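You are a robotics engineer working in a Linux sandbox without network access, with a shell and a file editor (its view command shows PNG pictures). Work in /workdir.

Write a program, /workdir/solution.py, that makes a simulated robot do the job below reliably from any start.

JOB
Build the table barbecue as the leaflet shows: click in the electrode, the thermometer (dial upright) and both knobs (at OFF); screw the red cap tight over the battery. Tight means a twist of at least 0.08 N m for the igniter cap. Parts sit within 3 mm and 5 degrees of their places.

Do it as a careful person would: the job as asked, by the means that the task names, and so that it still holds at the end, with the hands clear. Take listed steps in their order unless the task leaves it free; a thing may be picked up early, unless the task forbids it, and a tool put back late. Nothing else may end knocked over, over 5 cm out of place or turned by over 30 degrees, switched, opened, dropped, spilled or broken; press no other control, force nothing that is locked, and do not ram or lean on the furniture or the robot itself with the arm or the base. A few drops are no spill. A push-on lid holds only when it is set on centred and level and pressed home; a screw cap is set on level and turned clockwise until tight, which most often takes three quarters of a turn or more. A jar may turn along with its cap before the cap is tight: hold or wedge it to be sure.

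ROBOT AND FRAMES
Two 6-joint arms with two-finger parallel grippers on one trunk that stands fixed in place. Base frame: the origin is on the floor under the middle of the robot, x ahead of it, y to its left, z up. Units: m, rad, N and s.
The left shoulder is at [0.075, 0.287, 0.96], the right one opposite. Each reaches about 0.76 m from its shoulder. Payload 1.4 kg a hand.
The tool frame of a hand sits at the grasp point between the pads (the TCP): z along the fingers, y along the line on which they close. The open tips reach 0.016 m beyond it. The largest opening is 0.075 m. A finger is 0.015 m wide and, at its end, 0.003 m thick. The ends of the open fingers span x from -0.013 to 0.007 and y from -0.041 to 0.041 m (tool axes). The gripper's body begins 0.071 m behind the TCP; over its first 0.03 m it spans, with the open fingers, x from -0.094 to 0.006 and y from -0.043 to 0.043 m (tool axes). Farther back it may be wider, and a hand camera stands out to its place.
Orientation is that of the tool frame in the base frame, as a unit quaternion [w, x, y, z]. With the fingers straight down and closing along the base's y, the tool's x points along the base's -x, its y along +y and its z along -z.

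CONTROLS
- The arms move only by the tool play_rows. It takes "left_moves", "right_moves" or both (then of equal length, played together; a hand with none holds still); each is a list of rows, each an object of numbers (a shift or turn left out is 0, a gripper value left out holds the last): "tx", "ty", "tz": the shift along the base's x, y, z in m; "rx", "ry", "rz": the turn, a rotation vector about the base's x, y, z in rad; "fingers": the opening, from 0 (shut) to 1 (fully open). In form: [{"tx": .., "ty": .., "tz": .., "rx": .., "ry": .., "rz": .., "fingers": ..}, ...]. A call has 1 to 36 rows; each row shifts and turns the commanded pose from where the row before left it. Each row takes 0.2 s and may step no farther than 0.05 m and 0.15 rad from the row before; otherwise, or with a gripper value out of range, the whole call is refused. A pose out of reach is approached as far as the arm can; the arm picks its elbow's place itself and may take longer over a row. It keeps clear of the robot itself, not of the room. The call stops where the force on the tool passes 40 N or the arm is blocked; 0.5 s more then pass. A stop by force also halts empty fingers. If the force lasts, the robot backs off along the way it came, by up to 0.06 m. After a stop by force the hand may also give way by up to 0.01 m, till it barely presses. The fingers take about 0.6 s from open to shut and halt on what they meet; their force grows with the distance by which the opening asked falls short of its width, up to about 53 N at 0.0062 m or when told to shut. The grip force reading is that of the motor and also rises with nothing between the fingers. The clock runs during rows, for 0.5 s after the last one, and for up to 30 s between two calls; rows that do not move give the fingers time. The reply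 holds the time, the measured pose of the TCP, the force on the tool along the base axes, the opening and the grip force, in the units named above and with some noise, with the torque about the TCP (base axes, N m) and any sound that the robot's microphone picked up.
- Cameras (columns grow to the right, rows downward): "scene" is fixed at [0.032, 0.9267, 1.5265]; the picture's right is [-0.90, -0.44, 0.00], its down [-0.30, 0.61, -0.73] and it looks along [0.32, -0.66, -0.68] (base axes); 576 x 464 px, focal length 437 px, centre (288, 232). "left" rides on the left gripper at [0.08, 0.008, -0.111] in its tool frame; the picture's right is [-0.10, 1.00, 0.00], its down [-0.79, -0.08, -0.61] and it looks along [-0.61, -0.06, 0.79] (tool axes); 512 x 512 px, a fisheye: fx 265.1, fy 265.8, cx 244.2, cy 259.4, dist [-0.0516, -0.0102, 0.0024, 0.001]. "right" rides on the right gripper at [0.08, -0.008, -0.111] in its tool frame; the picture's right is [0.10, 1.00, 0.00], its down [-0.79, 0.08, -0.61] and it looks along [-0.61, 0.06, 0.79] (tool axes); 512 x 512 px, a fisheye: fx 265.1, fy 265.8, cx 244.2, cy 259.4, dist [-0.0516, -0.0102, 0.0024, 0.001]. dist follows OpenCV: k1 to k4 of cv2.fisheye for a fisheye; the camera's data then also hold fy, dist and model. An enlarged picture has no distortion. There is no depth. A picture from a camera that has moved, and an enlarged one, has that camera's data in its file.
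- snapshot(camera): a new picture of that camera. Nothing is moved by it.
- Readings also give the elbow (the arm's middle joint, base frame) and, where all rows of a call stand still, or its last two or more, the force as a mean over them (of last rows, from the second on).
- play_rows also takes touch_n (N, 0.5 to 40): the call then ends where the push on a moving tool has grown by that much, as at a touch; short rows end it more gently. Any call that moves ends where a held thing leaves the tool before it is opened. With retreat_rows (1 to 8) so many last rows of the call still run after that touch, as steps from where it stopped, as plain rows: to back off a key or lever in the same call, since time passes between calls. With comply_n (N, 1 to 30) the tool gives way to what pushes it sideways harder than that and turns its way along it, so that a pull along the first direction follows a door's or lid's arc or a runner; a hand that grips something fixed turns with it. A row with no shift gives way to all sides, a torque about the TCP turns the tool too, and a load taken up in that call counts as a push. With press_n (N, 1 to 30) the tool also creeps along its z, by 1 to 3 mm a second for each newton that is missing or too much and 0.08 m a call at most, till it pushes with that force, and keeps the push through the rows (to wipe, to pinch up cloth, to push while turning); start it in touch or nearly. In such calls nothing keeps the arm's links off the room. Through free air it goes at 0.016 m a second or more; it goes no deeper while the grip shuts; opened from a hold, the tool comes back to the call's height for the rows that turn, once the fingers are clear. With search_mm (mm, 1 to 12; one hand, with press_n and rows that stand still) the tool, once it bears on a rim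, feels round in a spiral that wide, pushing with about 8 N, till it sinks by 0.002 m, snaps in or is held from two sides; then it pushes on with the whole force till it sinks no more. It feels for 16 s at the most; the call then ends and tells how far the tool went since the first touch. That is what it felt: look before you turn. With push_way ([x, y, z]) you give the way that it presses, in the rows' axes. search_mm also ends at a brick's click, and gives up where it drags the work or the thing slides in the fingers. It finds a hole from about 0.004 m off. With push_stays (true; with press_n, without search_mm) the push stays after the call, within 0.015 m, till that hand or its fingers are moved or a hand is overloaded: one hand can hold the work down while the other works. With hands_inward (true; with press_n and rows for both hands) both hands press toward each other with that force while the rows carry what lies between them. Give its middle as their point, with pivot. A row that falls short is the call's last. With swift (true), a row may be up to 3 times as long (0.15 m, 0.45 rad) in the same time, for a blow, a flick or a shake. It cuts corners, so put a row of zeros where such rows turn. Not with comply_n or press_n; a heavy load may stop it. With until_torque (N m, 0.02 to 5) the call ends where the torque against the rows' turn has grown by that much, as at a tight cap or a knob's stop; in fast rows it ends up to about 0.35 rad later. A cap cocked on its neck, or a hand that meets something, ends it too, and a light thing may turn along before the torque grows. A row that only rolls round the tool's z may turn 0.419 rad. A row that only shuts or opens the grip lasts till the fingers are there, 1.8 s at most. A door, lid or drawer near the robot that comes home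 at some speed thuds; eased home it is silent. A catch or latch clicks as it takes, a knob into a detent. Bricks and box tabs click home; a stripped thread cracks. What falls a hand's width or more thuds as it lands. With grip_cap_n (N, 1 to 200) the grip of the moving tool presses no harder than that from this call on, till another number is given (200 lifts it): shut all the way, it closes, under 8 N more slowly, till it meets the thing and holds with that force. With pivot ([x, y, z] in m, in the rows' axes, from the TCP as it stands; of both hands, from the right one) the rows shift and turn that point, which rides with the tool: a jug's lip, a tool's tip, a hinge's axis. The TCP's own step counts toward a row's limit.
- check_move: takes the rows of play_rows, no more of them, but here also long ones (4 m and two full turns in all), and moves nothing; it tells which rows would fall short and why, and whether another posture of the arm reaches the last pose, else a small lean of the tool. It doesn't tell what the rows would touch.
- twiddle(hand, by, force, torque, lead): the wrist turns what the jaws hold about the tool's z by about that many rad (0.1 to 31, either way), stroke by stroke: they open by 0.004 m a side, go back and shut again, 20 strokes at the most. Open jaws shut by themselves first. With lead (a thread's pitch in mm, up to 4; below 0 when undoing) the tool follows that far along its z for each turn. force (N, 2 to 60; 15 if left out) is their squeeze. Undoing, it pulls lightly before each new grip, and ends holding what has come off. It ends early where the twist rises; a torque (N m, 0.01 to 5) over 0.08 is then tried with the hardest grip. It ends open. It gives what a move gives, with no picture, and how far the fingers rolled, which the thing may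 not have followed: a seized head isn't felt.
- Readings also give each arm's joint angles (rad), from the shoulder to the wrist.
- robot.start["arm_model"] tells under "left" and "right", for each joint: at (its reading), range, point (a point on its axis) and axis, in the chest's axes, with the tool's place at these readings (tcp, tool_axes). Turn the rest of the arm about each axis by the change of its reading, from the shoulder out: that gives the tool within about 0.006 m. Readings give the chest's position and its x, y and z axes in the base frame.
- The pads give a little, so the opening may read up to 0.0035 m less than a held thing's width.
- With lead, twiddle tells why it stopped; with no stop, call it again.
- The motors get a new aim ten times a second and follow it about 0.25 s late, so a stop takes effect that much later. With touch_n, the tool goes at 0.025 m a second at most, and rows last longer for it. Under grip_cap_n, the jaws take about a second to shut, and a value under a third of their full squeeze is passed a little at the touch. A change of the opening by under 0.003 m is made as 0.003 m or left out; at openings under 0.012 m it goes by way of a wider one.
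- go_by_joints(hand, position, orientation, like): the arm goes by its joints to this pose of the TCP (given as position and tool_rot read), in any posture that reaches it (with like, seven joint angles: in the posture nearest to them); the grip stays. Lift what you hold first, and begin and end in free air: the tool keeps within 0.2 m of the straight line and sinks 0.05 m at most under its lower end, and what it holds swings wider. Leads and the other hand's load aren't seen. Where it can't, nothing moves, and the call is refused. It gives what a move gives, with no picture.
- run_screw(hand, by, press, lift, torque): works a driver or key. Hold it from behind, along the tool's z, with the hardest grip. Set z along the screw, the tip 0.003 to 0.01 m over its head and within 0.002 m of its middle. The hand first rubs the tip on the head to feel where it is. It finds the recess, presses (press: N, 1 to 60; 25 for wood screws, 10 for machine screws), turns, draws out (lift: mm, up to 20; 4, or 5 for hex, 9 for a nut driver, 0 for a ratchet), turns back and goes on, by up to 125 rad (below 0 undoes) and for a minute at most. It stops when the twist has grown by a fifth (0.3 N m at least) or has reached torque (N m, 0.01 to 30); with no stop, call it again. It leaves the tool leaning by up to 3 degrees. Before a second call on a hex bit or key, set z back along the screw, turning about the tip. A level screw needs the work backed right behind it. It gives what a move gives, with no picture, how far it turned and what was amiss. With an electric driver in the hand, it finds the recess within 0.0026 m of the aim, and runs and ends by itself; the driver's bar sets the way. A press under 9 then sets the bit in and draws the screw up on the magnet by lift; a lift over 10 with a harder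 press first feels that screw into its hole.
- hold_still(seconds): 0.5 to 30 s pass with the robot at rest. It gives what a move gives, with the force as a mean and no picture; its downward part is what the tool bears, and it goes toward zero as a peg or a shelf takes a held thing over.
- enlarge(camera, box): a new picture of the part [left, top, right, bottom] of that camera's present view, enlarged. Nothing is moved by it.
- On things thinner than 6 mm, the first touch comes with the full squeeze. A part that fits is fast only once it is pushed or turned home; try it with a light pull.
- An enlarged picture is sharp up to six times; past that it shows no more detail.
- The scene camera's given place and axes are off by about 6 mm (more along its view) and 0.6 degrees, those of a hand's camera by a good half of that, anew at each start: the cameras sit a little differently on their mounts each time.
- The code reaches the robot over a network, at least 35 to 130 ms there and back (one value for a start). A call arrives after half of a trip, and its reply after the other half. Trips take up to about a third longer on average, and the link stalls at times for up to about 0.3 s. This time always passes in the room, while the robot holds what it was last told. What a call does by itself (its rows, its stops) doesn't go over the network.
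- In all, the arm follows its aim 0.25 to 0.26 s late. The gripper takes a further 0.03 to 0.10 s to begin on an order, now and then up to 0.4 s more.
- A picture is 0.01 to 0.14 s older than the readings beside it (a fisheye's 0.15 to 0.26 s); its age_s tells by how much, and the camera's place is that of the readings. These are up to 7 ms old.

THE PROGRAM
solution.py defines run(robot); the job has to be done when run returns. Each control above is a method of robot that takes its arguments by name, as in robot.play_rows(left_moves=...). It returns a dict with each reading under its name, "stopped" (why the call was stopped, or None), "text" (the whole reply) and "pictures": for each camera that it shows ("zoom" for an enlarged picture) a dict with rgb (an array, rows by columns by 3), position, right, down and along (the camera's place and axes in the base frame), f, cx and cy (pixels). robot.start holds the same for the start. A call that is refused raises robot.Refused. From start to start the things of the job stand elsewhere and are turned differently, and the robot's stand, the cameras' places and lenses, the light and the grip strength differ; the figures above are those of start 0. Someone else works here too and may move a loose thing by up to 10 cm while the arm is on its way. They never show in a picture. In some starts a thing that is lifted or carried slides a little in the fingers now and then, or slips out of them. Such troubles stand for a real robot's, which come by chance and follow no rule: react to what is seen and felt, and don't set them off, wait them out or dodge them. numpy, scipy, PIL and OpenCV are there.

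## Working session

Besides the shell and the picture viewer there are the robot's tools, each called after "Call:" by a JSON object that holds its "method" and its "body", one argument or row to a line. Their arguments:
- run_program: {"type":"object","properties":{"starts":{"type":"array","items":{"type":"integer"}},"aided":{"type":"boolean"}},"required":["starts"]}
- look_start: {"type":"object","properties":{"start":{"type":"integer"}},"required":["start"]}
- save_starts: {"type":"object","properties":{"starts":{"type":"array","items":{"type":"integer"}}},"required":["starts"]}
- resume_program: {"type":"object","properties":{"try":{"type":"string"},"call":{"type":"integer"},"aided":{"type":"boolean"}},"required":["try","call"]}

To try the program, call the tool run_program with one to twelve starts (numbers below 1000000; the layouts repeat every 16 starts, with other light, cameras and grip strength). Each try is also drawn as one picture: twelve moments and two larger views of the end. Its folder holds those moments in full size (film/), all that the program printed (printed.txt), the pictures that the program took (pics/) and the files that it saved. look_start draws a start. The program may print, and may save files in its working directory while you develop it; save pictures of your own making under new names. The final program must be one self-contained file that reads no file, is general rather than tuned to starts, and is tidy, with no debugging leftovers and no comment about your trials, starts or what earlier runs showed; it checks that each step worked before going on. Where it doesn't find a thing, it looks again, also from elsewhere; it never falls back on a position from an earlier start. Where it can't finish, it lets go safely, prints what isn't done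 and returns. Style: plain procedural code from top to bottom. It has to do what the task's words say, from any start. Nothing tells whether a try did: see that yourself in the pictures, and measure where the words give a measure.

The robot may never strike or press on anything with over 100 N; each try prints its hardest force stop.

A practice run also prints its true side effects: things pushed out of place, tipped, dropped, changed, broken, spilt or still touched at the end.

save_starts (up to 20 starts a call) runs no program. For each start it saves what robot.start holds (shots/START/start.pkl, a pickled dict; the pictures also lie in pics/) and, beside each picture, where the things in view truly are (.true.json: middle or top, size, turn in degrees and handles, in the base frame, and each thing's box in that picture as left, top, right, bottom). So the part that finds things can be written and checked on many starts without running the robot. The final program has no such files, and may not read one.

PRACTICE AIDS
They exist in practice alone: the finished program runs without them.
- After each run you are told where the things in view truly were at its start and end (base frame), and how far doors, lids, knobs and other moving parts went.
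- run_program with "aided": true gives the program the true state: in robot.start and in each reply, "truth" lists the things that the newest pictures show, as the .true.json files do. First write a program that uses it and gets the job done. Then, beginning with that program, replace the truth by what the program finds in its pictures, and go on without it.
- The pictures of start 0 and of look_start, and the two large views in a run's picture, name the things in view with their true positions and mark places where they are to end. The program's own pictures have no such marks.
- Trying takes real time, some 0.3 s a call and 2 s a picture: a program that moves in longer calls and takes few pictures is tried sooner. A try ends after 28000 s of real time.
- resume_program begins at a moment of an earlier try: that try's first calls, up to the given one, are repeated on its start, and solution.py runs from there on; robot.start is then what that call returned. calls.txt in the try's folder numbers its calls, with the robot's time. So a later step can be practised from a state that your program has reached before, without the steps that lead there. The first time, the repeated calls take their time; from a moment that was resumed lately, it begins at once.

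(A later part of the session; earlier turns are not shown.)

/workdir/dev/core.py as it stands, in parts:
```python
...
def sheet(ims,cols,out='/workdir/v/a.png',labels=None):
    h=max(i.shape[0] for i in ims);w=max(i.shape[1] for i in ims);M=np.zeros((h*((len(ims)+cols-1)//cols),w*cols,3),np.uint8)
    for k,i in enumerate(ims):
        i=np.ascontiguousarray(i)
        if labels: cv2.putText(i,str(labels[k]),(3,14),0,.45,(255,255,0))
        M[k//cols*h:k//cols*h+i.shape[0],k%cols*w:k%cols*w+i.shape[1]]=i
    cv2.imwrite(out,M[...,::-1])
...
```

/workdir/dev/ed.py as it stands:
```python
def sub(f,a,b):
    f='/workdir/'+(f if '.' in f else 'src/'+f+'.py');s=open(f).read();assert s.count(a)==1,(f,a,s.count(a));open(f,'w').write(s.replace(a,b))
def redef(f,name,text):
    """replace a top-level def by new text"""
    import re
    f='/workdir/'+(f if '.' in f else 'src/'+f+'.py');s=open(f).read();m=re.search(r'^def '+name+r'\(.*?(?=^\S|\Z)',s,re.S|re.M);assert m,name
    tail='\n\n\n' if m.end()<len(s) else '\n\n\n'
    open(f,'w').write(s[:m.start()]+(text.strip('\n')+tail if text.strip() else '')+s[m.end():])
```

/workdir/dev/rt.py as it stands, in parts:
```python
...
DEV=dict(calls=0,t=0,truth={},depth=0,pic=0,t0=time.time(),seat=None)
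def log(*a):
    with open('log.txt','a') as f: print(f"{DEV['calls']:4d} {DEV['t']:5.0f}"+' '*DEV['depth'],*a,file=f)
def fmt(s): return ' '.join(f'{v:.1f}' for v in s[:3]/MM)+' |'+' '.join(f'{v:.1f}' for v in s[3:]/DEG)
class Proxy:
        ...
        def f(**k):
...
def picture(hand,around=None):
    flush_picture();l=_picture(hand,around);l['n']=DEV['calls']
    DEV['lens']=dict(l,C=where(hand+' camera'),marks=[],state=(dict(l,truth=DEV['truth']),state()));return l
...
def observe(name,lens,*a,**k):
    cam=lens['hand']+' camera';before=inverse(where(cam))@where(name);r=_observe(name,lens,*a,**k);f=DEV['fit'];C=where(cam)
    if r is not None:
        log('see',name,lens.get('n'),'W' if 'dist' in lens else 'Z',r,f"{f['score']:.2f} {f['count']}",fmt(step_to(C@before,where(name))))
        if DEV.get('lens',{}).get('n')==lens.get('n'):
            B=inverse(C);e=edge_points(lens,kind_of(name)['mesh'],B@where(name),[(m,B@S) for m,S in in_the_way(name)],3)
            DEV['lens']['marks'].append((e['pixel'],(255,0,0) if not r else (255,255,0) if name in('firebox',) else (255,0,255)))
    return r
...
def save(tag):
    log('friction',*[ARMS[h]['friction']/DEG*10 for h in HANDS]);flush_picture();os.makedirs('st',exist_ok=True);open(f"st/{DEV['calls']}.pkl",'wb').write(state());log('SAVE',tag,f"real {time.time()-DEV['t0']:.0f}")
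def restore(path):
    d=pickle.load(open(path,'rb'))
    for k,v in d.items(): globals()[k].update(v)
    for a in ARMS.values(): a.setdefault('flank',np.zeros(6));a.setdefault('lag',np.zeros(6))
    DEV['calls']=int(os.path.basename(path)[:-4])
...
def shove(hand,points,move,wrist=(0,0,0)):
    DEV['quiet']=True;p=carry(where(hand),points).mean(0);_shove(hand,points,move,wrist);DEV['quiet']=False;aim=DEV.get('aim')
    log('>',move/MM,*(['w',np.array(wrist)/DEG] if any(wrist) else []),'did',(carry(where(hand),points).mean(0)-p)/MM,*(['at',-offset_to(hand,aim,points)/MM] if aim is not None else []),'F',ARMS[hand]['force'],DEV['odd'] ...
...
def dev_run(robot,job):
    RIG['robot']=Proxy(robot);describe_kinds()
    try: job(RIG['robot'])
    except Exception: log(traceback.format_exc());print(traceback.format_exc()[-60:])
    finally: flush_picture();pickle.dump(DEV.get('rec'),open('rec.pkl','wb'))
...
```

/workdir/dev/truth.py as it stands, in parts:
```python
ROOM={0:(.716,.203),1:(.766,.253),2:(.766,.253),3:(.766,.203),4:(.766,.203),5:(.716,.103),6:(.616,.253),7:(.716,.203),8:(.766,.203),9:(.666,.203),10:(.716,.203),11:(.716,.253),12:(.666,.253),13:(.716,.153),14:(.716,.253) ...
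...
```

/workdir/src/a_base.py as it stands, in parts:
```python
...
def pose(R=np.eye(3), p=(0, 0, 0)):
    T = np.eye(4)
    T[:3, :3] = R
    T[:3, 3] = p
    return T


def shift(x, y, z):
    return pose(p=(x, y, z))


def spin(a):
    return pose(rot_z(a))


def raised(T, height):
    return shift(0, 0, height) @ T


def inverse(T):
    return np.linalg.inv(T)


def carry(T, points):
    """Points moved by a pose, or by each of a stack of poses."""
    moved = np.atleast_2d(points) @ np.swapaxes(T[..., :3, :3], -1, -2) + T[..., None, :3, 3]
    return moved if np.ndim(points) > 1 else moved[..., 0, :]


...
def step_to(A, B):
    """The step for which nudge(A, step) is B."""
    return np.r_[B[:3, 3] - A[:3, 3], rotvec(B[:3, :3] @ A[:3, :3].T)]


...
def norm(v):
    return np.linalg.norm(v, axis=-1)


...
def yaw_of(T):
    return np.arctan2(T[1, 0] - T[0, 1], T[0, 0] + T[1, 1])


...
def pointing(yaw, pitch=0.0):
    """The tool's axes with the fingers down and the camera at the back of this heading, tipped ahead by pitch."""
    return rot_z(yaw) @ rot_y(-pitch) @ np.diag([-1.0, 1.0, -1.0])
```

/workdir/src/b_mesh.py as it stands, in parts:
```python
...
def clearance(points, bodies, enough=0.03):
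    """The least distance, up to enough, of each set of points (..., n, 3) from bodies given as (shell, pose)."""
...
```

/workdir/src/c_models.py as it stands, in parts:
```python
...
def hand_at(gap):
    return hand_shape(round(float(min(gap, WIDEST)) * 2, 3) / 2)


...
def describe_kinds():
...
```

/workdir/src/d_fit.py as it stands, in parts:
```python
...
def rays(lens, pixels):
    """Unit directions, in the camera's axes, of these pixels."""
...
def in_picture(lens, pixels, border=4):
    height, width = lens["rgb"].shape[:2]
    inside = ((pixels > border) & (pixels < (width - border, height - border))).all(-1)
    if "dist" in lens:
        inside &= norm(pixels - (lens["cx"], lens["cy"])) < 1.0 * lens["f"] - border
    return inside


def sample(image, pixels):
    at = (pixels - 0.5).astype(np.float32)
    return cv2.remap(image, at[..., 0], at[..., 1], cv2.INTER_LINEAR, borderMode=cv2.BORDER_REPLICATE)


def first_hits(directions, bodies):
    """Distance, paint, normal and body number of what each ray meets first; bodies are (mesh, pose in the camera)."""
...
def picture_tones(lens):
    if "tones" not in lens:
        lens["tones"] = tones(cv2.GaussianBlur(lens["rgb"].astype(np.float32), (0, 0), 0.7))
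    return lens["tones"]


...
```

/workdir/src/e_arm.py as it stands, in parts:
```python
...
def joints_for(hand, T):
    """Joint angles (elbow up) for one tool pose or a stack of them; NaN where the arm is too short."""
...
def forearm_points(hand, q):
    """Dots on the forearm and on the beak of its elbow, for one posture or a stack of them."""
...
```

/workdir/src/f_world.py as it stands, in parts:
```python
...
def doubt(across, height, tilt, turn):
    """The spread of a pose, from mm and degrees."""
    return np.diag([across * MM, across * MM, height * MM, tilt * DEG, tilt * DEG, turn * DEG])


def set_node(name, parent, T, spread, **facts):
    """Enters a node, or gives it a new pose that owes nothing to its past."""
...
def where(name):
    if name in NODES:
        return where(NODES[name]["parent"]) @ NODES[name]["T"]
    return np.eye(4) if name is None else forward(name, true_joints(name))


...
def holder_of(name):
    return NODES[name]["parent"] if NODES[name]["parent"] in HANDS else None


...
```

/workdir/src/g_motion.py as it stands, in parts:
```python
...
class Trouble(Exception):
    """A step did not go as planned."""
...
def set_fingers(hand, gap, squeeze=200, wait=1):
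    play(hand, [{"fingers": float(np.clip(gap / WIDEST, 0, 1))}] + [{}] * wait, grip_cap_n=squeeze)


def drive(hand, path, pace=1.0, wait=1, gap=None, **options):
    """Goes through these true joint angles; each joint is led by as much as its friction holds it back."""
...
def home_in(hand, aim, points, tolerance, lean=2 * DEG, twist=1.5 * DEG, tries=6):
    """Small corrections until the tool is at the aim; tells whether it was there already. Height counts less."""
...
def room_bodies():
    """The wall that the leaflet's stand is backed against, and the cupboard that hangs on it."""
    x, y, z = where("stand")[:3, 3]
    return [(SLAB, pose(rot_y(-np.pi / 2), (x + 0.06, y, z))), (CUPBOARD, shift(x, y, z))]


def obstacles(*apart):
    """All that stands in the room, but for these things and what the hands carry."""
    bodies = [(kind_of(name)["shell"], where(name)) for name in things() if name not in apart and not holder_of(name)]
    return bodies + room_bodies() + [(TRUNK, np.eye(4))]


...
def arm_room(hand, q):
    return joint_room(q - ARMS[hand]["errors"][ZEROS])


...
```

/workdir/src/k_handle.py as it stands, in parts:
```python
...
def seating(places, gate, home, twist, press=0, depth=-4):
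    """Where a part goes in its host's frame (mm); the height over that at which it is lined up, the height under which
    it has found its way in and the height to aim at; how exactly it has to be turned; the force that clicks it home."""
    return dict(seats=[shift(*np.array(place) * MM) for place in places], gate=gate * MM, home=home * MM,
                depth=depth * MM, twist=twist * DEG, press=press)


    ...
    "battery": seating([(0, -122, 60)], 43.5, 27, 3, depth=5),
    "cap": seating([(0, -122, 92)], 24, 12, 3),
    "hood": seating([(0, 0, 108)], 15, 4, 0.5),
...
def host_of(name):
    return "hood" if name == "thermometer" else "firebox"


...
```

Call:
{"method": "resume_program", "body": {
  "try": "032_start12",
  "call": 313,
  "aided": true
}}

```text
start 12: the program ran to its end; ended at 521 s after 13 calls; force stops 0; side effects: tg cap is still touched; picture: runs/035_start12/film.png
truly, at the start (base frame, m): barbecue firebox middle [0.416, 0.261, 0.799], turned -95.0 degrees; foil grease cup middle [0.326, 0.051, 0.751], turned -98.0 degrees; burner tube middle [0.535, -0.154, 0.751], turned -97.0 degrees; burner tube middle [0.482, -0.213, 0.751], turned 86.0 degrees; flame tent middle [0.47, 0.067, 0.751], turned -86.0 degrees; flame tent middle [0.497, -0.021, 0.751], turned -88.0 degrees; flame tent middle [0.49, -0.089, 0.751], turned -90.0 degrees; half grate middle [0.286, 0.632, 0.747], turned -91.0 degrees; half grate middle [0.303, 0.483, 0.747], turned -90.0 degrees; igniter battery middle [0.689, -0.152, 0.765], turned 146.0 degrees; barbecue hood middle [0.495, 0.563, 0.793], turned -90.0 degrees; spark electrode middle [0.353, -0.019, 0.746], turned -79.0 degrees; burner knob middle [0.283, -0.062,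 0.752], turned -57.0 degrees; burner knob middle [0.246, -0.144, 0.752], turned -138.0 degrees; igniter cap middle [0.253, 0.156, 0.752], turned 85.0 degrees; hood thermometer middle [0.338, -0.217, 0.758], turned -65.0 degrees
truly, at the end (base frame, m): barbecue firebox middle [0.416, 0.261, 0.799], turned -95.0 degrees; foil grease cup middle [0.326, 0.051, 0.751], turned -98.0 degrees; burner tube middle [0.535, -0.154, 0.751], turned -97.0 degrees; burner tube middle [0.482, -0.213, 0.751], turned 86.0 degrees; flame tent middle [0.47, 0.067, 0.751], turned -86.0 degrees; flame tent middle [0.497, -0.021, 0.751], turned -88.0 degrees; flame tent middle [0.49, -0.089, 0.751], turned -90.0 degrees; half grate middle [0.286, 0.632, 0.747], turned -91.0 degrees; half grate middle [0.303, 0.483, 0.747], turned -90.0 degrees; barbecue hood middle [0.495, 0.563, 0.793], turned -90.0 degrees; spark electrode middle [0.353, -0.019, 0.746], turned -79.0 degrees; burner knob middle [0.331, 0.348, 0.847], turned -94.0 degrees; burner knob middle [0.318, 0.188, 0.847], turned -94.0 degrees; igniter cap middle [0.325, 0.268, 0.849], turned -30.0 degrees; hood thermometer middle [0.338, -0.217, 0.758], turned -65.0 degrees; leaflet middle [0.675, 0.253, 0.975], turned -90.0 degrees
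```

```bash
cd /workdir && W=900 ./lg 035 | grep -vE 'see |friction|SAVE'
```

```text
 314 0 start 0.84 140.0 0 [0.416, 0.261, 0.799] -95.0 hand -2.2 -0.7 27.1 |-1.1 -179.2 -0.1
 315 445 {'stopped': None, 'time_s': 445.4, 'left_position': [0.3133, 0.2705, 0.8573], 'left_force': [-0.4, -1.3, 2.6], 'left_mean force': [0.14, -0.57, 1.65], 'left_wrist_torque': [0.01, -0.05, 0.04], 'left_finger_gap': 0.0749, 'left_gripper_force': 0.0, 'fingers rolled': 3.002, 'strokes': 3}
 316 445 tw 0.839 -29.0 0 [0.416, 0.261, 0.799] -95.0 hand -1.7 -10.7 27.2 |-0.4 -178.8 1.5
 317 507 {'stopped': 'the force on the tool changed by as much as was asked; the commanded pose is now the measured one', 'time_s': 507.3, 'left_position': [0.3261, 0.2655, 0.8748], 'left_force': [-1.7, 0.5, 1.3], 'left_wrist_torque': [-0.01, -0.07, 0.05], 'left_finger_gap': 0.0749, 'left_gripper_force': 0.1, 'fingers rolled': 6.458, 'strokes': 3}
 318 507 tw 0.837 -31.0 0 [0.416, 0.261, 0.799] -95.0 hand 2.4 -0.1 42.1 |-178.5 22.8 0.2
 319 514 {'stopped': 'the jaws are shut, and hold nothing', 'time_s': 514.4, 'left_position': [0.3254, 0.2652, 0.8782], 'left_force': [0.7, 1.5, 1.5], 'left_mean force': [-0.21, 0.53, 1.29], 'left_wrist_torque': [-0.03, 0.02, -0.02], 'left_finger_gap': 0.0, 'left_gripper_force': 28.3, 'fingers rolled': 0.0, 'strokes': 0}
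 320 514 tw 0.837 -30.0 0 [0.416, 0.261, 0.799] -95.0 hand 2.5 -0.6 45.3 |178.2 -22.9 -0.1
 321 517 {'stopped': 'the jaws are shut, and hold nothing', 'time_s': 516.7, 'left_position': [0.3254, 0.2652, 0.8781], 'left_force': [-1.0, 0.6, 0.6], 'left_mean force': [-0.23, 0.37, 1.48], 'left_wrist_torque': [-0.01, 0.0, 0.02], 'left_finger_gap': 0.0, 'left_gripper_force': 28.3, 'fingers rolled': 0.0, 'strokes': 0}
 322 517 tw 0.837 -30.0 0 [0.416, 0.261, 0.799] -95.0 hand 2.5 -0.6 45.3 |178.2 -22.9 -0.3
 323 519 {'stopped': 'the jaws are shut, and hold nothing', 'time_s': 519.0, 'left_position': [0.3254, 0.2652, 0.8781], 'left_force': [-0.3, 0.9, 2.1], 'left_mean force': [-0.3, 0.45, 1.89], 'left_wrist_torque': [-0.05, 0.01, 0.0], 'left_finger_gap': 0.0, 'left_gripper_force': 28.4, 'fingers rolled': 0.0, 'strokes': 0}
 324 519 tw 0.837 -30.0 0 [0.416, 0.261, 0.799] -95.0 hand 2.5 -0.6 45.4 |178.2 -22.9 -0.2
 325 521 {'stopped': 'the jaws are shut, and hold nothing', 'time_s': 521.3, 'left_position': [0.3254, 0.2651, 0.8781], 'left_force': [0.0, -0.2, 2.1], 'left_mean force': [-0.22, 0.5, 1.5], 'left_wrist_torque': [-0.01, 0.0, -0.01], 'left_finger_gap': 0.0, 'left_gripper_force': 28.2, 'fingers rolled': 0.0, 'strokes': 0}
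 326 521 tw 0.837 -30.0 0 [0.416, 0.261, 0.799] -95.0 hand 2.6 -0.6 45.4 |178.2 -22.9 -0.2
```

```bash
cd /workdir
cat > src/l_turn.py <<'E'
# ---------------------------------------------------------------- turning what stands in its seat

THREAD = 2 * MM
TIGHT = 0.14


def orbit(name, tool, angles):
    """The poses of a tool when it has gone round the upright axis of a thing by these angles."""
    point = where(name)[:3, 3]
    return np.array([shift(*point) @ spin(a) @ shift(*-point) @ tool for a in angles])


def free_turn(name, hand, tool, wanted):
    """How much of a turn round the thing the arm has room for, starting from this pose."""
    angles = np.linspace(0, wanted, 2 + int(abs(wanted) / 0.05))
    tools = orbit(name, tool, angles)
    q = joints_for(hand, tools)
    dots = hand_at(NODES[name]["width"] + 0.01)["shell"]["dots"]
    room = np.minimum(arm_room(hand, q) / 0.1, clearance(carry(tools, dots), obstacles(name)) / 0.004)
    fine = (room >= min(room[0], 1)) & (clearance(forearm_points(hand, np.nan_to_num(q)), room_bodies()) > 0.01)
    return angles[max(np.argmin(np.r_[fine, False]) - 1, 0)]


def go_round(name, hand, angle, sink=0.0, pace=0.7):
    shares = np.linspace(0, 1, 2 + int(abs(angle) / 0.03))
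    tools = orbit(name, where(hand), angle * shares)
    tools[:, 2, 3] -= sink * shares
    if drive(hand, joints_for(hand, tools), pace, 2):
        raise Trouble("the hand was stopped while it turned")


def reach_back(name, hand, grip, angle):
    """Opens, goes back round the thing and lines up on it again; grip is the tool's pose in the thing's frame."""
    set_fingers(hand, NODES[name]["width"] + 0.012)
    go_round(name, hand, free_turn(name, hand, where(hand), angle))
    for _ in range(2):
        observe(host_of(name), picture(hand))
        aim = where(name) @ grip
        aim = orbit(name, aim, [yaw_of(where(hand) @ inverse(aim))])[0]
        if home_in(hand, aim, inverse(grip)[None, :3, 3], MM, 2 * DEG, 9 * DEG, 3):
            break


def screw_tight(name, seat):
    """Turns the cap clockwise, stroke by stroke, till it resists with more than the twist that the leaflet asks for."""
    hand, arm = holder_of(name), ARMS[holder_of(name)]
    grip = pose(pointing(0), (0, 0, 0.024))
    set_node(name, "firebox", raised(seat, 0.003), doubt(0.3, 1, 0.5, 0), wander=doubt(0.3, 1, 0.5, 0))
    readings = []
    for stroke in range(24):
        room = -free_turn(name, hand, where(hand), -2.1 if stroke else -1.05)
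        steps = int(np.ceil(room / 0.35))
        for step in range(steps):
            go_round(name, hand, -room / steps, THREAD * room / steps / (2 * np.pi))
            readings.append(arm["torque"][2])
            if len(readings) > 6 and min(readings[-2:]) > np.median(readings[:-2]) + TIGHT:
                return
        reach_back(name, hand, grip, 2.1)
        set_fingers(hand, 0, 12)
        if abs(arm["gap"] - NODES[name]["width"]) > 4 * MM:
            raise Trouble("the fingers missed it")
    raise Trouble("it does not get tight")
E
python - <<'E'
exec(open('/workdir/dev/ed.py').read())
sub('k_handle','"cap": seating([(0, -122, 92)], 24, 12, 3),','"cap": seating([(0, -122, 95)], 21, 8, 3, depth=0),')
E
cat > solution.py <<'E'
exec(open('/workdir/dev/rt.py').read())
_go=go_round
def go_round(n,h,a,*k):
    _go(n,h,a,*k);A=ARMS[h]
    if a<0: DEV.setdefault('o',[]).append(f"{A['torque'][2]*100:.0f}({norm(A['force'][:2]):.0f},{A['force'][2]:.0f}){RIG['heard'].strip()}");RIG['heard']=''
_rb=reach_back
def say(tag):
    h='left';seat=SEATS['cap']['seats'][0]
    l=picture(h);observe('firebox',l);t=[t for t in DEV['truth'] if 'cap' in t['name']][0];f=[t for t in DEV['truth'] if 'firebox' in t['name']][0]
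    log(tag,*DEV.pop('o',[]),t['foot_top_z'][0],t['yaw'],t['tilt'],f['centre'][:2],f['yaw'],'hand',fmt(step_to(seat,inverse(where('firebox'))@where(h)))[:16],ARMS[h]['squeeze'],ARMS[h]['gap'])
def reach_back(*a): say('end');_rb(*a)
def job(robot):
    restore('/workdir/runs/032_start12/st/313.pkl');DEV['quiet']=True;RIG['heard']=''
    name='cap';h='left';seat=SEATS['cap']['seats'][0];A=ARMS[h]
    try: screw_tight('cap',seat)
    except Trouble as e: log(e)
    say('tight');save('tight')
    for sq in (6,12,20,35,50):
        _rb(name,h,pose(pointing(0), (0, 0, 0.024)),1.0);set_fingers(h,0,sq);say('shut')
        for k in range(6): go_round(name,h,-.15)
        say(f'sq {sq}')
def run(robot): dev_run(robot,job)
E
sed -i "s/DEV\['quiet'\]=True;p=carry(where(hand),points).mean(0);_shove(hand,points,move,wrist);DEV\['quiet'\]=False/q0=DEV.get('quiet');DEV['quiet']=True;p=carry(where(hand),points).mean(0);_shove(hand,points,move,wrist);DEV['quiet']=q0/" dev/rt.py
```

```text
(no output)
```

Call:
{"method": "resume_program", "body": {
  "try": "032_start12",
  "call": 313,
  "aided": true
}}

```text
start 12: the program ran to its end; ended at 1047 s after 423 calls; force stops 0; side effects: tg cap is still touched; picture: runs/036_start12/film.png
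truly, at the start (base frame, m): barbecue firebox middle [0.416, 0.261, 0.799], turned -95.0 degrees; foil grease cup middle [0.326, 0.051, 0.751], turned -98.0 degrees; burner tube middle [0.535, -0.154, 0.751], turned -97.0 degrees; burner tube middle [0.482, -0.213, 0.751], turned 86.0 degrees; flame tent middle [0.47, 0.067, 0.751], turned -86.0 degrees; flame tent middle [0.497, -0.021, 0.751], turned -88.0 degrees; flame tent middle [0.49, -0.089, 0.751], turned -90.0 degrees; half grate middle [0.286, 0.632, 0.747], turned -91.0 degrees; half grate middle [0.303, 0.483, 0.747], turned -90.0 degrees; igniter battery middle [0.689, -0.152, 0.765], turned 146.0 degrees; barbecue hood middle [0.495, 0.563, 0.793], turned -90.0 degrees; spark electrode middle [0.353, -0.019, 0.746], turned -79.0 degrees; burner knob middle [0.283, -0.062, 0.752], turned -57.0 degrees; burner knob middle [0.246, -0.144, 0.752], turned -138.0 degrees; igniter cap middle [0.253, 0.156, 0.752], turned 85.0 degrees; hood thermometer middle [0.338, -0.217, 0.758], turned -65.0 degrees
truly, at the end (base frame, m): barbecue firebox middle [0.416, 0.261, 0.799], turned -95.0 degrees; foil grease cup middle [0.326, 0.051, 0.751], turned -98.0 degrees; burner tube middle [0.535, -0.154, 0.751], turned -97.0 degrees; burner tube middle [0.482, -0.213, 0.751], turned 86.0 degrees; flame tent middle [0.47, 0.067, 0.751], turned -86.0 degrees; flame tent middle [0.497, -0.021, 0.751], turned -88.0 degrees; flame tent middle [0.49, -0.089, 0.751], turned -90.0 degrees; half grate middle [0.286, 0.632, 0.747], turned -91.0 degrees; half grate middle [0.303, 0.483, 0.747], turned -90.0 degrees; barbecue hood middle [0.495, 0.563, 0.793], turned -90.0 degrees; spark electrode middle [0.353, -0.019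, 0.746], turned -79.0 degrees; burner knob middle [0.331, 0.348, 0.847], turned -95.0 degrees; burner knob middle [0.318, 0.188, 0.847], turned -95.0 degrees; igniter cap middle [0.325, 0.268, 0.847], turned 139.0 degrees; hood thermometer middle [0.338, -0.217, 0.758], turned -65.0 degrees; leaflet middle [0.675, 0.253, 0.975], turned -90.0 degrees
```

```bash
cd /workdir && W=300 ./lg 036 | grep -vE 'see |friction|SAVE| > |home_in'
```

```text
 316 389 end 6(2,2) 5(2,6) 0.84 110.0 0 [0.416, 0.261] -95.0 hand -2.1 0.6 23.7 |- 17.7 0.0288
 330 413 end 3(2,1) 3(2,3) 0(2,4) 5(2,5) 2(2,2) 5(2,2) 1(2,3) 0.839 -10.0 0 [0.416, 0.261] -95.0 hand 0.7 -1.2 27.0 |4 15.5 0.0288
 344 437 end 4(2,-0) 3(2,3) 2(3,2) 5(2,2) 7(2,2) 0(3,3) 3(2,3) 0.839 -130.0 0 [0.416, 0.261] -95.0 hand 0.8 -1.2 26.6 |4 11.9 0.0292
 361 464 end 3(1,-3) 1(1,0) 3(2,-0) 1(1,0) 5(2,1) 5(0,1) 6(1,2) 0.838 111.0 0 [0.416, 0.261] -95.0 hand -0.2 -0.4 24.5 | 11.2 0.0288
 377 489 end 7(1,0) 2(2,1) 4(2,1) 4(2,2) 8(2,2) 3(2,4) 4(3,4) 0.838 -10.0 0 [0.416, 0.261] -95.0 hand 0.8 -1.0 26.9 |4 11.2 0.0292
 392 514 end 5(0,0) 6(1,-0) 6(2,1) 3(2,-0) 4(2,0) 1(2,-0) 3(2,1) 0.837 -131.0 0 [0.416, 0.261] -95.0 hand 0.5 -0.8 26.7 |4 10.8 0.0288
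 406 538 end 3(1,-1) 1(2,-0) 6(2,1) 5(1,1) 5(2,2) 2(1,2) 4(1,1) 0.837 110.0 0 [0.416, 0.261] -95.0 hand 0.3 -0.7 26.0 |4 10.2 0.0288
 421 562 end 3(1,0) 1(2,0) 4(2,0) 6(3,-0) 4(2,-0) 2(2,-0) 0(2,-0) 0.836 -12.0 0 [0.416, 0.261] -95.0 hand -0.3 -0.8 27.1 | 14.5 0.0288
 433 584 end 3(2,-5) 2(2,-3) 4(3,0) 1(2,-0) 0(2,0) 4(2,0) 3(2,-0) 0.836 -133.0 0 [0.416, 0.261] -95.0 hand 0.6 -1.0 26.2 |4 11.3 0.0288
 448 608 end 4(2,-0) 0(2,1) 5(3,1) 8(2,1) 19(2,1) 13(2,1) 26(2,1) 0.835 139.0 0 [0.416, 0.261] -95.0 hand -0.5 -0.2 27.5 | 11.6 0.0288
 465 635 end 11(3,1) 19(2,1) 16(2,1) 16(2,-0) 17(2,0) 18(0,-0) 20(2,-0) 0.835 139.0 0 [0.416, 0.261] -95.0 hand -4.5 1.5 27.8 |3 10.1 0.0288
 479 658 end 8(0,-2) 17(2,-1) 14(1,-0) 14(2,0) 18(2,-0) 13(0,0) 25(1,1) 0.835 139.0 0 [0.416, 0.261] -95.0 hand -1.3 -0.0 28.6 | 10.6 0.0288
 491 680 end 16(2,-2) 19(2,-1) 14(2,-1) 18(2,-0) 17(2,1) 12(2,-0) 23(2,1) 0.835 139.0 0 [0.416, 0.261] -95.0 hand -0.6 -0.3 28.4 | 11.2 0.0288
 506 704 end 12(1,-0) 18(2,0) 12(2,0) 14(2,0) 10(1,1) 14(1,0) 19(2,1) 0.835 139.0 0 [0.416, 0.261] -95.0 hand -0.6 -0.3 27.8 | 12.2 0.0288
 521 728 end 14(2,-1) 22(2,1) 12(2,0) 15(2,0) 10(1,1) 17(2,0) 17(2,0) 0.835 139.0 0 [0.416, 0.261] -95.0 hand -1.2 -0.1 27.0 | 12.1 0.0288
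 538 755 end 12(0,-3) 24(3,0) 10(2,0) 20(2,0) 18(1,-0) 15(1,1) 13(1,1) 0.835 139.0 0 [0.416, 0.261] -95.0 hand -1.3 -0.0 26.3 | 11.4 0.0288
 555 781 end 12(1,-0) 20(2,0) 9(2,0) 16(0,0) 21(2,0) 17(2,0) 18(2,1) 0.835 139.0 0 [0.416, 0.261] -95.0 hand -1.1 0.0 26.7 |3 11.4 0.0288
 570 806 end 17(2,-0) 17(2,0) 5(2,1) 11(2,1) 13(2,0) 18(2,1) 20(2,1) 0.835 139.0 0 [0.416, 0.261] -95.0 hand -0.9 -0.2 26.8 | 11.0 0.0288
 584 829 end 12(1,0) 18(1,0) 9(1,1) 12(2,1) 17(2,-0) 19(2,1) 20(2,1) 0.835 139.0 0 [0.416, 0.261] -95.0 hand 0.1 -0.5 27.2 |3 11.0 0.0284
 599 853 end 12(2,4) 21(2,0) 12(2,-0) 15(1,1) 15(1,-0) 18(1,0) 14(2,2) 0.835 139.0 0 [0.416, 0.261] -95.0 hand -3.4 0.9 25.6 |3 11.8 0.0288
 613 877 end 12(3,1) 24(1,0) 12(1,1) 13(1,0) 19(1,0) 13(1,0) 19(1,1) 0.835 139.0 0 [0.416, 0.261] -95.0 hand -3.9 1.2 25.9 |3 11.9 0.0288
 627 900 end 11(1,1) 17(3,1) 9(2,1) 12(2,1) 14(1,1) 16(2,0) 13(1,1) 0.835 139.0 0 [0.416, 0.261] -95.0 hand -3.7 1.1 25.6 |3 9.6 0.0288
 642 924 end 14(1,3) 23(2,1) 9(1,-0) 16(2,0) 16(2,-0) 17(2,1) 13(2,1) 0.835 139.0 0 [0.416, 0.261] -95.0 hand -2.0 0.3 26.9 |3 11.1 0.0288
 656 947 end 18(1,1) 22(2,0) 13(2,0) 17(2,1) 15(2,-0) 21(2,1) 13(1,1) 0.835 139.0 0 [0.416, 0.261] -95.0 hand -1.8 0.3 26.8 |3 11.6 0.0288
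 663 959 it does not get tight
 664 959 tight 0.835 139.0 0 [0.416, 0.261] -95.0 hand 0.3 -0.2 27.1 |- 11.2 0.0284
 669 967 shut 0.835 139.0 0 [0.416, 0.261] -95.0 hand 0.4 0.0 27.5 |-1 7.2 0.0288
 676 975 sq 6 11(2,1) 8(2,1) 6(1,0) 10(2,0) 7(2,0) 9(2,-0) 0.835 139.0 0 [0.416, 0.261] -95.0 hand -0.4 1.9 27.0 |- 4.0 0.0292
 684 985 shut 0.835 139.0 0 [0.416, 0.261] -95.0 hand -0.4 -0.1 27.7 | 13.6 0.0284
 691 994 sq 12 27(2,2) 13(2,1) 5(1,0) 17(2,1) 14(1,1) 9(2,-0) 0.835 139.0 0 [0.416, 0.261] -95.0 hand -0.2 0.8 27.5 |- 9.8 0.0288
 699 1003 shut 0.835 139.0 0 [0.416, 0.261] -95.0 hand -1.2 0.2 27.5 |1 15.9 0.0288
 706 1012 sq 20 15(2,1) 32(2,1) 19(2,-0) 13(1,1) 24(1,0) 20(1,3) 0.835 139.0 0 [0.416, 0.261] -95.0 hand -2.0 4.0 27.7 |- 19.0 0.0288
 715 1022 shut 0.835 139.0 0 [0.416, 0.261] -95.0 hand 0.4 -0.2 27.1 |1 34.2 0.0284
 722 1030 sq 35 29(2,1) 33(2,-0) 49(2,1) 25(1,1) 22(2,0) 45(3,-0) 0.835 139.0 0 [0.416, 0.261] -95.0 hand 0.2 -0.6 27.2 |1 33.1 0.0284
 729 1038 shut 0.835 139.0 0 [0.416, 0.261] -95.0 hand 0.6 -0.2 26.8 |1 47.0 0.0284
 736 1047 sq 50 46(2,0) 34(2,-0) 50(2,-0) 55(1,0) 28(2,0) 45(2,0) 0.835 139.0 0 [0.416, 0.261] -95.0 hand -0.4 0.3 27.2 |1 44.3 0.0281
```

```bash
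cd /workdir && python - <<'E'
exec(open('/workdir/dev/ed.py').read())
sub('l_turn','TIGHT = 0.14','TIGHT = 0.13')
sub('l_turn','steps = int(np.ceil(room / 0.35))','steps = int(np.ceil(room / 0.45))')
sub('l_turn','if len(readings) > 6 and min(readings[-2:]) > np.median(readings[:-2]) + TIGHT:','if len(readings) > 6 and np.median(readings[-3:]) > np.percentile(readings, 30) + TIGHT:')
sub('l_turn','set_fingers(hand, 0, 12)','set_fingers(hand, 0, 30)')
E
cat > dev/t32.py <<'E'
exec(open('/workdir/dev/core.py').read());describe_kinds()
S=int(sys.argv[1]);d=pickle.load(open(f'/workdir/dev/cal{S}.pkl','rb'))
sheet([v['lens']['rgb'][:400] for v in d['views'][:9]],3)
print([ (v['lens']['hand'],np.round(v['C'][:3,3],2)) for v in d['views']])
E
rm -f v/a.png; python dev/t32.py 21
```

```text
[('left', array([0.37, 0.14, 1.06])), ('left', array([0.31, 0.04, 1.03])), ('left', array([0.31, 0.36, 1.07])), ('left', array([0.4 , 0.36, 1.04])), ('left', array([0.46, 0.22, 1.04])), ('right', array([ 0.39, -0.1 ,  1.02])), ('right', array([ 0.33, -0.13,  1.03])), ('right', array([ 0.35, -0.23,  0.94])), ('right', array([ 0.28, -0.32,  1.02])), ('right', array([ 0.38, -0.32,  0.94]))]
```

View /workdir/v/a.png

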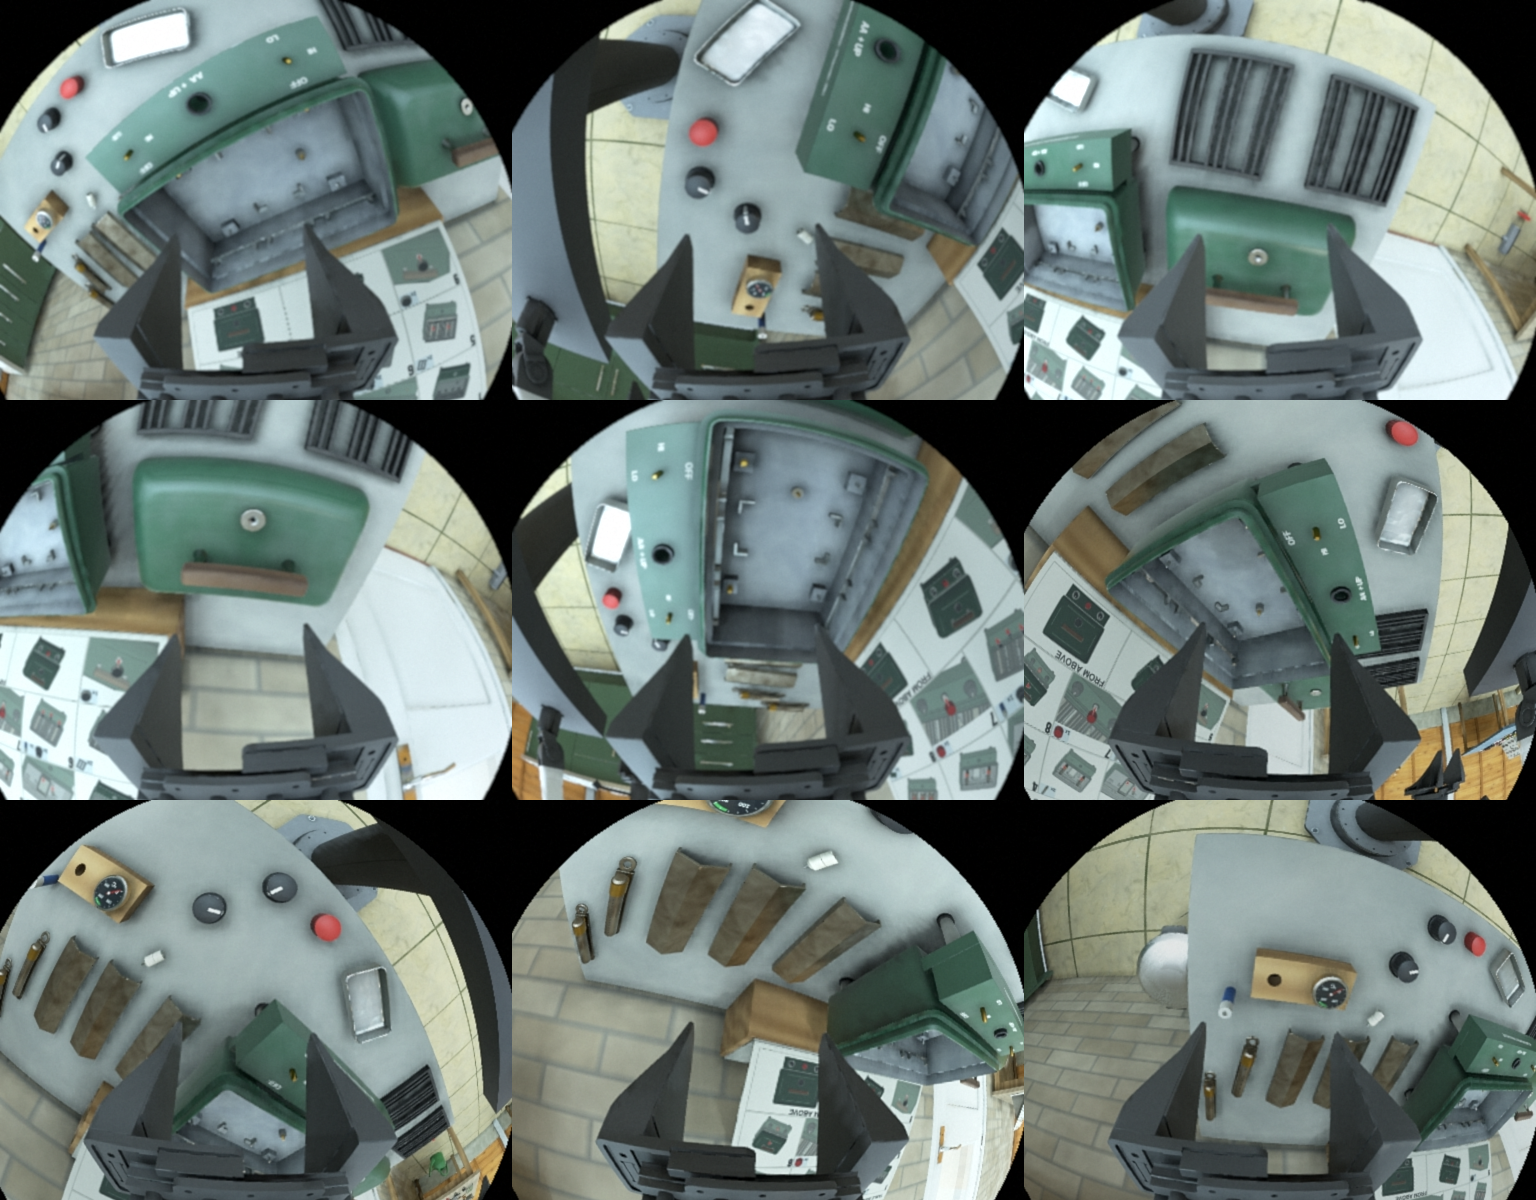

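```bash
cd /workdir && cat > dev/t33.py <<'E'
exec(open('/workdir/dev/core.py').read())
ims=[];L=[]
for S in map(int,sys.argv[1:]):
    st=pickle.load(open(f'/workdir/shots/{S}/start.pkl','rb'));l=st['pictures']['scene'];ims.append(cv2.resize(l['rgb'],None,fx=.85,fy=.85,interpolation=cv2.INTER_AREA));L.append(f"{S} {np.round(l['position'],2)}")
sheet(ims,3,labels=L)
E
rm -f v/a.png; python dev/t33.py 0 3 4 5 7 10 11 14 15; ls shots
```

```text
0
1
10
11
12
13
14
15
2
3
4
5
6
7
8
9
```

View /workdir/v/a.png

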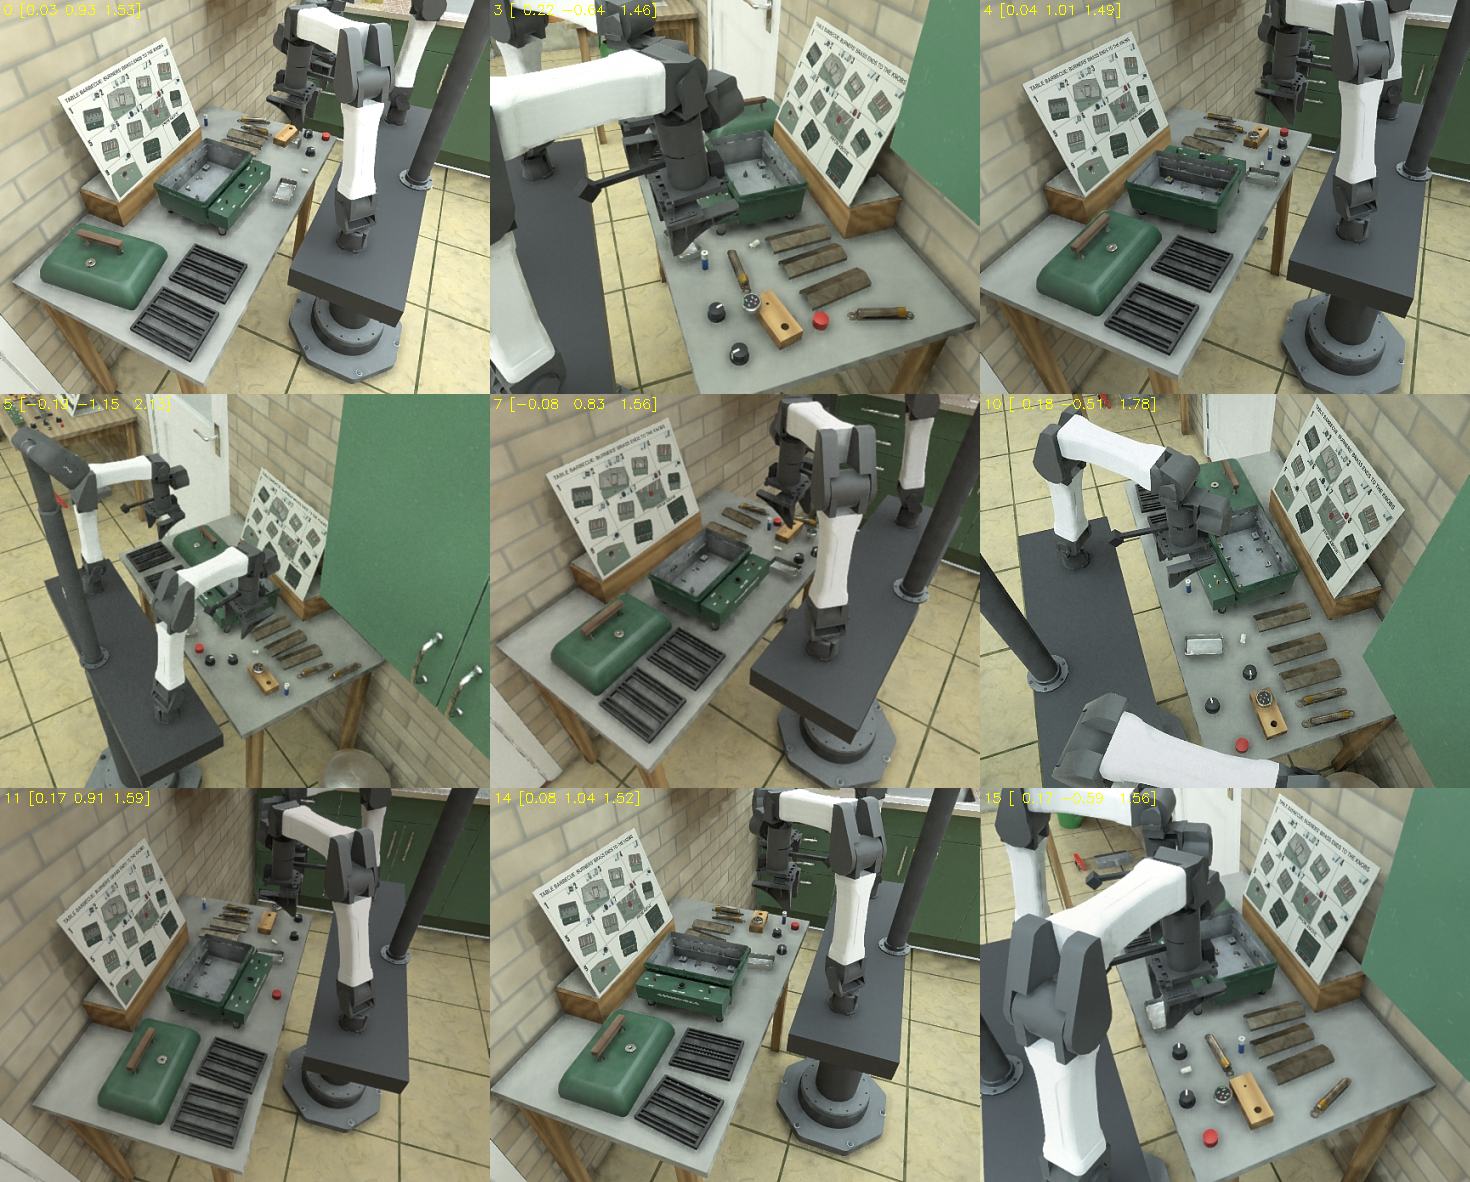

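```bash
cd /workdir && cat > dev/t34.py <<'E'
exec(open('/workdir/dev/core.py').read());exec(open('/workdir/dev/truth.py').read());describe_kinds()
np.set_printoptions(precision=2)
data={};names=list(PAINTS)
g=np.stack(np.meshgrid(np.arange(4,508,3.),np.arange(4,400,3.)),-1).reshape(-1,2)
for f in sorted(glob.glob('/workdir/dev/cal*.pkl')):
    d=pickle.load(open(f,'rb'));S=int(f[-6:-4]);st=ROOM[S%16];o=[]
    for v in d['views']:
        l,C=v['lens'],v['C'];B=inverse(C);px=g[in_picture(l,g)];r=rays(l,px)
        ks=[k for k,T in d['things'].values()]+['hand']*2
        bodies=[(KINDS[k]['mesh'],B@T) for k,T in d['things'].values()]+[(hand_at(gp)['mesh'],B@T) for gp,T in v['hands']]
        depth,paint,normal,body=first_hits(r,bodies);w=r@C[:3,:3].T;P=C[:3,3]+w*((d['table']-C[2,3])/np.minimum(w[:,2],-1e-3))[:,None]
        on=(abs(P[:,0]-st[0]+.21)<.25)&(abs(P[:,1]-st[1])<.46)&(w[:,2]<-.62)
        t=picture_tones(l);gx=cv2.Sobel(t[...,0],-1,1,0)/8;gy=cv2.Sobel(t[...,0],-1,0,1)/8;e=np.log(cv2.GaussianBlur(np.hypot(gx,gy),(0,0),1.5)+.004)
        F=sample(np.dstack([t,e]),px[None])[0];tb=on&(body<0)
        if tb.sum()<100: continue
        ref=np.median(F[tb],0);o.append(ref);ref=ref*[1,1,1,0]
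        data.setdefault('table',[]).append(F[tb]-ref)
        for b in np.unique(body[body>=0]):
            for p in np.unique(paint[body==b]): data.setdefault(ks[b]+' '+names[p],[]).append(F[(body==b)&(paint==p)&(w[:,2]<-.62)]-ref)
    o=np.array(o);print(S,o[:5].mean(0),o[:5].std(0),o[5:].mean(0),o[5:].std(0))
for k in sorted(data):
    F=np.vstack(data[k])
    if len(F)>20: q=np.percentile(F,[10,50,90],axis=0);print(f'{k:20s}{len(F):7d}',*[f'{q[0,i]:6.2f}{q[1,i]:6.2f}{q[2,i]:6.2f} |' for i in range(4)])
pickle.dump({k:np.vstack(v) for k,v in data.items()},open('/workdir/dev/paints.pkl','wb'))
E
time python dev/t34.py
```

```text
16 [ 4.97 -0.11 -0.09 -4.26] [0.1  0.01 0.01 0.35] [ 5.12 -0.07 -0.12 -4.18] [0.05 0.   0.   0.27]
17 [ 5.19 -0.13  0.04 -4.12] [0.08 0.   0.01 0.33] [ 5.03 -0.15  0.05 -4.45] [0.07 0.   0.   0.29]
18 [ 4.96 -0.15 -0.02 -3.74] [0.14 0.   0.   0.61] [ 5.07 -0.16  0.01 -4.29] [0.05 0.   0.   0.23]
19 [ 5.02 -0.1  -0.2  -4.12] [0.06 0.01 0.01 0.2 ] [ 4.99 -0.1  -0.09 -4.15] [0.07 0.   0.   0.11]
20 [ 4.87 -0.11 -0.04 -3.8 ] [0.22 0.   0.01 0.31] [ 5.01 -0.14 -0.01 -4.09] [0.08 0.   0.   0.05]
21 [ 5.18 -0.23  0.15 -3.95] [0.1  0.01 0.01 0.29] [ 5.13 -0.2   0.09 -4.31] [0.06 0.   0.   0.14]
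22 [ 4.85 -0.11 -0.02 -3.86] [0.11 0.   0.01 0.3 ] [ 4.82 -0.14  0.02 -4.22] [0.05 0.   0.   0.18]
24 [ 4.94 -0.1  -0.1  -3.99] [0.17 0.   0.01 0.46] [ 5.08 -0.16 -0.02 -4.17] [0.04 0.   0.   0.13]
25 [ 4.96 -0.16  0.02 -4.06] [0.11 0.   0.   0.49] [ 5.02 -0.04 -0.14 -4.22] [0.03 0.01 0.01 0.15]
28 [ 5.17  0.01 -0.15 -3.78] [0.13 0.   0.01 0.41] [ 5.11  0.   -0.18 -4.09] [0.04 0.   0.   0.11]
29 [ 5.08 -0.12  0.02 -4.26] [0.07 0.   0.01 0.38] [ 5.18 -0.19  0.09 -4.14] [0.06 0.   0.   0.1 ]
30 [ 5.04 -0.1   0.01 -3.72] [0.12 0.   0.   0.43] [ 5.06 -0.07 -0.03 -4.22] [0.06 0.   0.   0.12]
battery blue            377  -0.91 -0.58 -0.28 |  -0.59 -0.24 -0.05 |   0.13  0.53  1.09 |  -2.77 -2.12 -1.71 |
battery steel           479  -0.19  0.23  0.39 |  -0.02  0.03  0.08 |  -0.04  0.01  0.08 |  -3.20 -2.54 -2.00 |
burner brass           1253  -0.79 -0.62 -0.39 |   0.31  0.48  0.57 |  -1.84 -1.49 -0.70 |  -3.45 -2.65 -2.03 |
burner brown           7293  -0.89 -0.58 -0.31 |   0.10  0.19  0.27 |  -0.49 -0.36 -0.18 |  -3.23 -2.42 -1.74 |
burner steel           1318  -0.70 -0.46 -0.23 |   0.06  0.14  0.22 |  -0.39 -0.25 -0.10 |  -3.00 -2.44 -1.95 |
cap red                1822  -0.79 -0.36 -0.19 |   0.73  1.50  1.79 |  -0.98 -0.78 -0.39 |  -3.76 -3.12 -1.94 |
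cup steel             18421  -0.40  0.16  0.45 |  -0.03  0.02  0.09 |  -0.06  0.02  0.08 |  -4.64 -2.97 -1.93 |
electrode grey           30  -0.33 -0.09  0.21 |  -0.01  0.01  0.04 |  -0.08 -0.03  0.01 |  -3.03 -2.64 -2.16 |
electrode white        1044  -0.20  0.20  0.38 |   0.01  0.04  0.08 |  -0.09 -0.06 -0.01 |  -3.18 -2.49 -2.06 |
firebox black          1549  -1.62 -0.95 -0.59 |  -0.56 -0.16 -0.05 |   0.01  0.08  0.12 |  -2.68 -1.93 -1.38 |
firebox brass           849  -1.16 -0.70 -0.22 |  -0.25  0.13  0.32 |  -1.39 -0.84 -0.27 |  -2.38 -1.86 -1.47 |
firebox green        126841  -0.85 -0.44 -0.08 |  -0.49 -0.32 -0.19 |  -0.07  0.01  0.08 |  -4.69 -3.70 -2.25 |
firebox grey         138552  -0.86 -0.33  0.03 |  -0.06 -0.03  0.00 |   0.04  0.10  0.13 |  -4.64 -3.54 -2.53 |
firebox steel          7667  -0.78 -0.45 -0.10 |  -0.05 -0.02  0.03 |  -0.01  0.05  0.08 |  -3.16 -2.49 -1.87 |
grate iron            29204  -1.00 -0.52 -0.24 |  -0.03  0.00  0.03 |   0.00  0.03  0.06 |  -2.91 -2.22 -1.54 |
hand hand             24951  -0.99 -0.70 -0.35 |  -0.00  0.04  0.09 |  -0.11 -0.02  0.04 |  -4.55 -3.94 -2.51 |
hood black               29  -0.84 -0.40 -0.08 |  -0.03  0.05  0.11 |  -0.20 -0.08  0.03 |  -1.79 -1.39 -0.97 |
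hood green            59804  -0.64 -0.31 -0.05 |  -0.60 -0.45 -0.31 |  -0.07 -0.02  0.03 |  -4.50 -3.90 -2.99 |
hood steel             1006  -0.76 -0.08  0.30 |  -0.26  0.02  0.11 |  -0.26 -0.13 -0.02 |  -3.03 -2.49 -1.82 |
hood wood              3357  -0.53 -0.29 -0.10 |   0.20  0.36  0.40 |  -0.51 -0.42 -0.34 |  -4.27 -3.43 -2.73 |
knob black             4703  -1.12 -0.61 -0.39 |  -0.06 -0.03  0.01 |   0.03  0.10  0.14 |  -3.44 -2.25 -1.62 |
knob white              199  -0.02  0.20  0.37 |   0.02  0.05  0.11 |  -0.02  0.04  0.09 |  -1.75 -1.55 -1.37 |
rack beech              532  -0.33 -0.04  0.06 |   0.00  0.15  0.44 |  -0.84 -0.23 -0.00 |  -4.47 -3.90 -2.50 |
stand beech           16612  -0.66 -0.44 -0.23 |   0.29  0.44  0.49 |  -0.91 -0.85 -0.59 |  -4.21 -3.63 -2.82 |
stand white            6629  -0.68  0.05  0.25 |  -0.15  0.04  0.13 |  -0.20 -0.06 -0.02 |  -4.84 -3.20 -2.09 |
table                362891  -0.34  0.00  0.15 |  -0.02  0.00  0.02 |  -0.03  0.00  0.02 |  -4.91 -4.11 -2.63 |
tent brown            57997  -0.78 -0.55 -0.34 |   0.10  0.20  0.29 |  -0.53 -0.38 -0.21 |  -4.07 -3.45 -2.34 |
thermometer black      1288  -0.92 -0.58 -0.09 |  -0.16 -0.02  0.19 |  -0.17  0.03  0.16 |  -2.75 -2.00 -1.57 |
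thermometer lime         45  -0.61 -0.40  0.03 |  -0.75 -0.40 -0.02 |  -0.27 -0.14  0.01 |  -2.55 -2.07 -1.84 |
thermometer steel      1701  -0.50 -0.17  0.18 |  -0.01  0.06  0.32 |  -0.60 -0.09  0.02 |  -3.77 -2.43 -1.74 |
real	0m5.057s
user	0m4.757s
sys	0m0.215s
```

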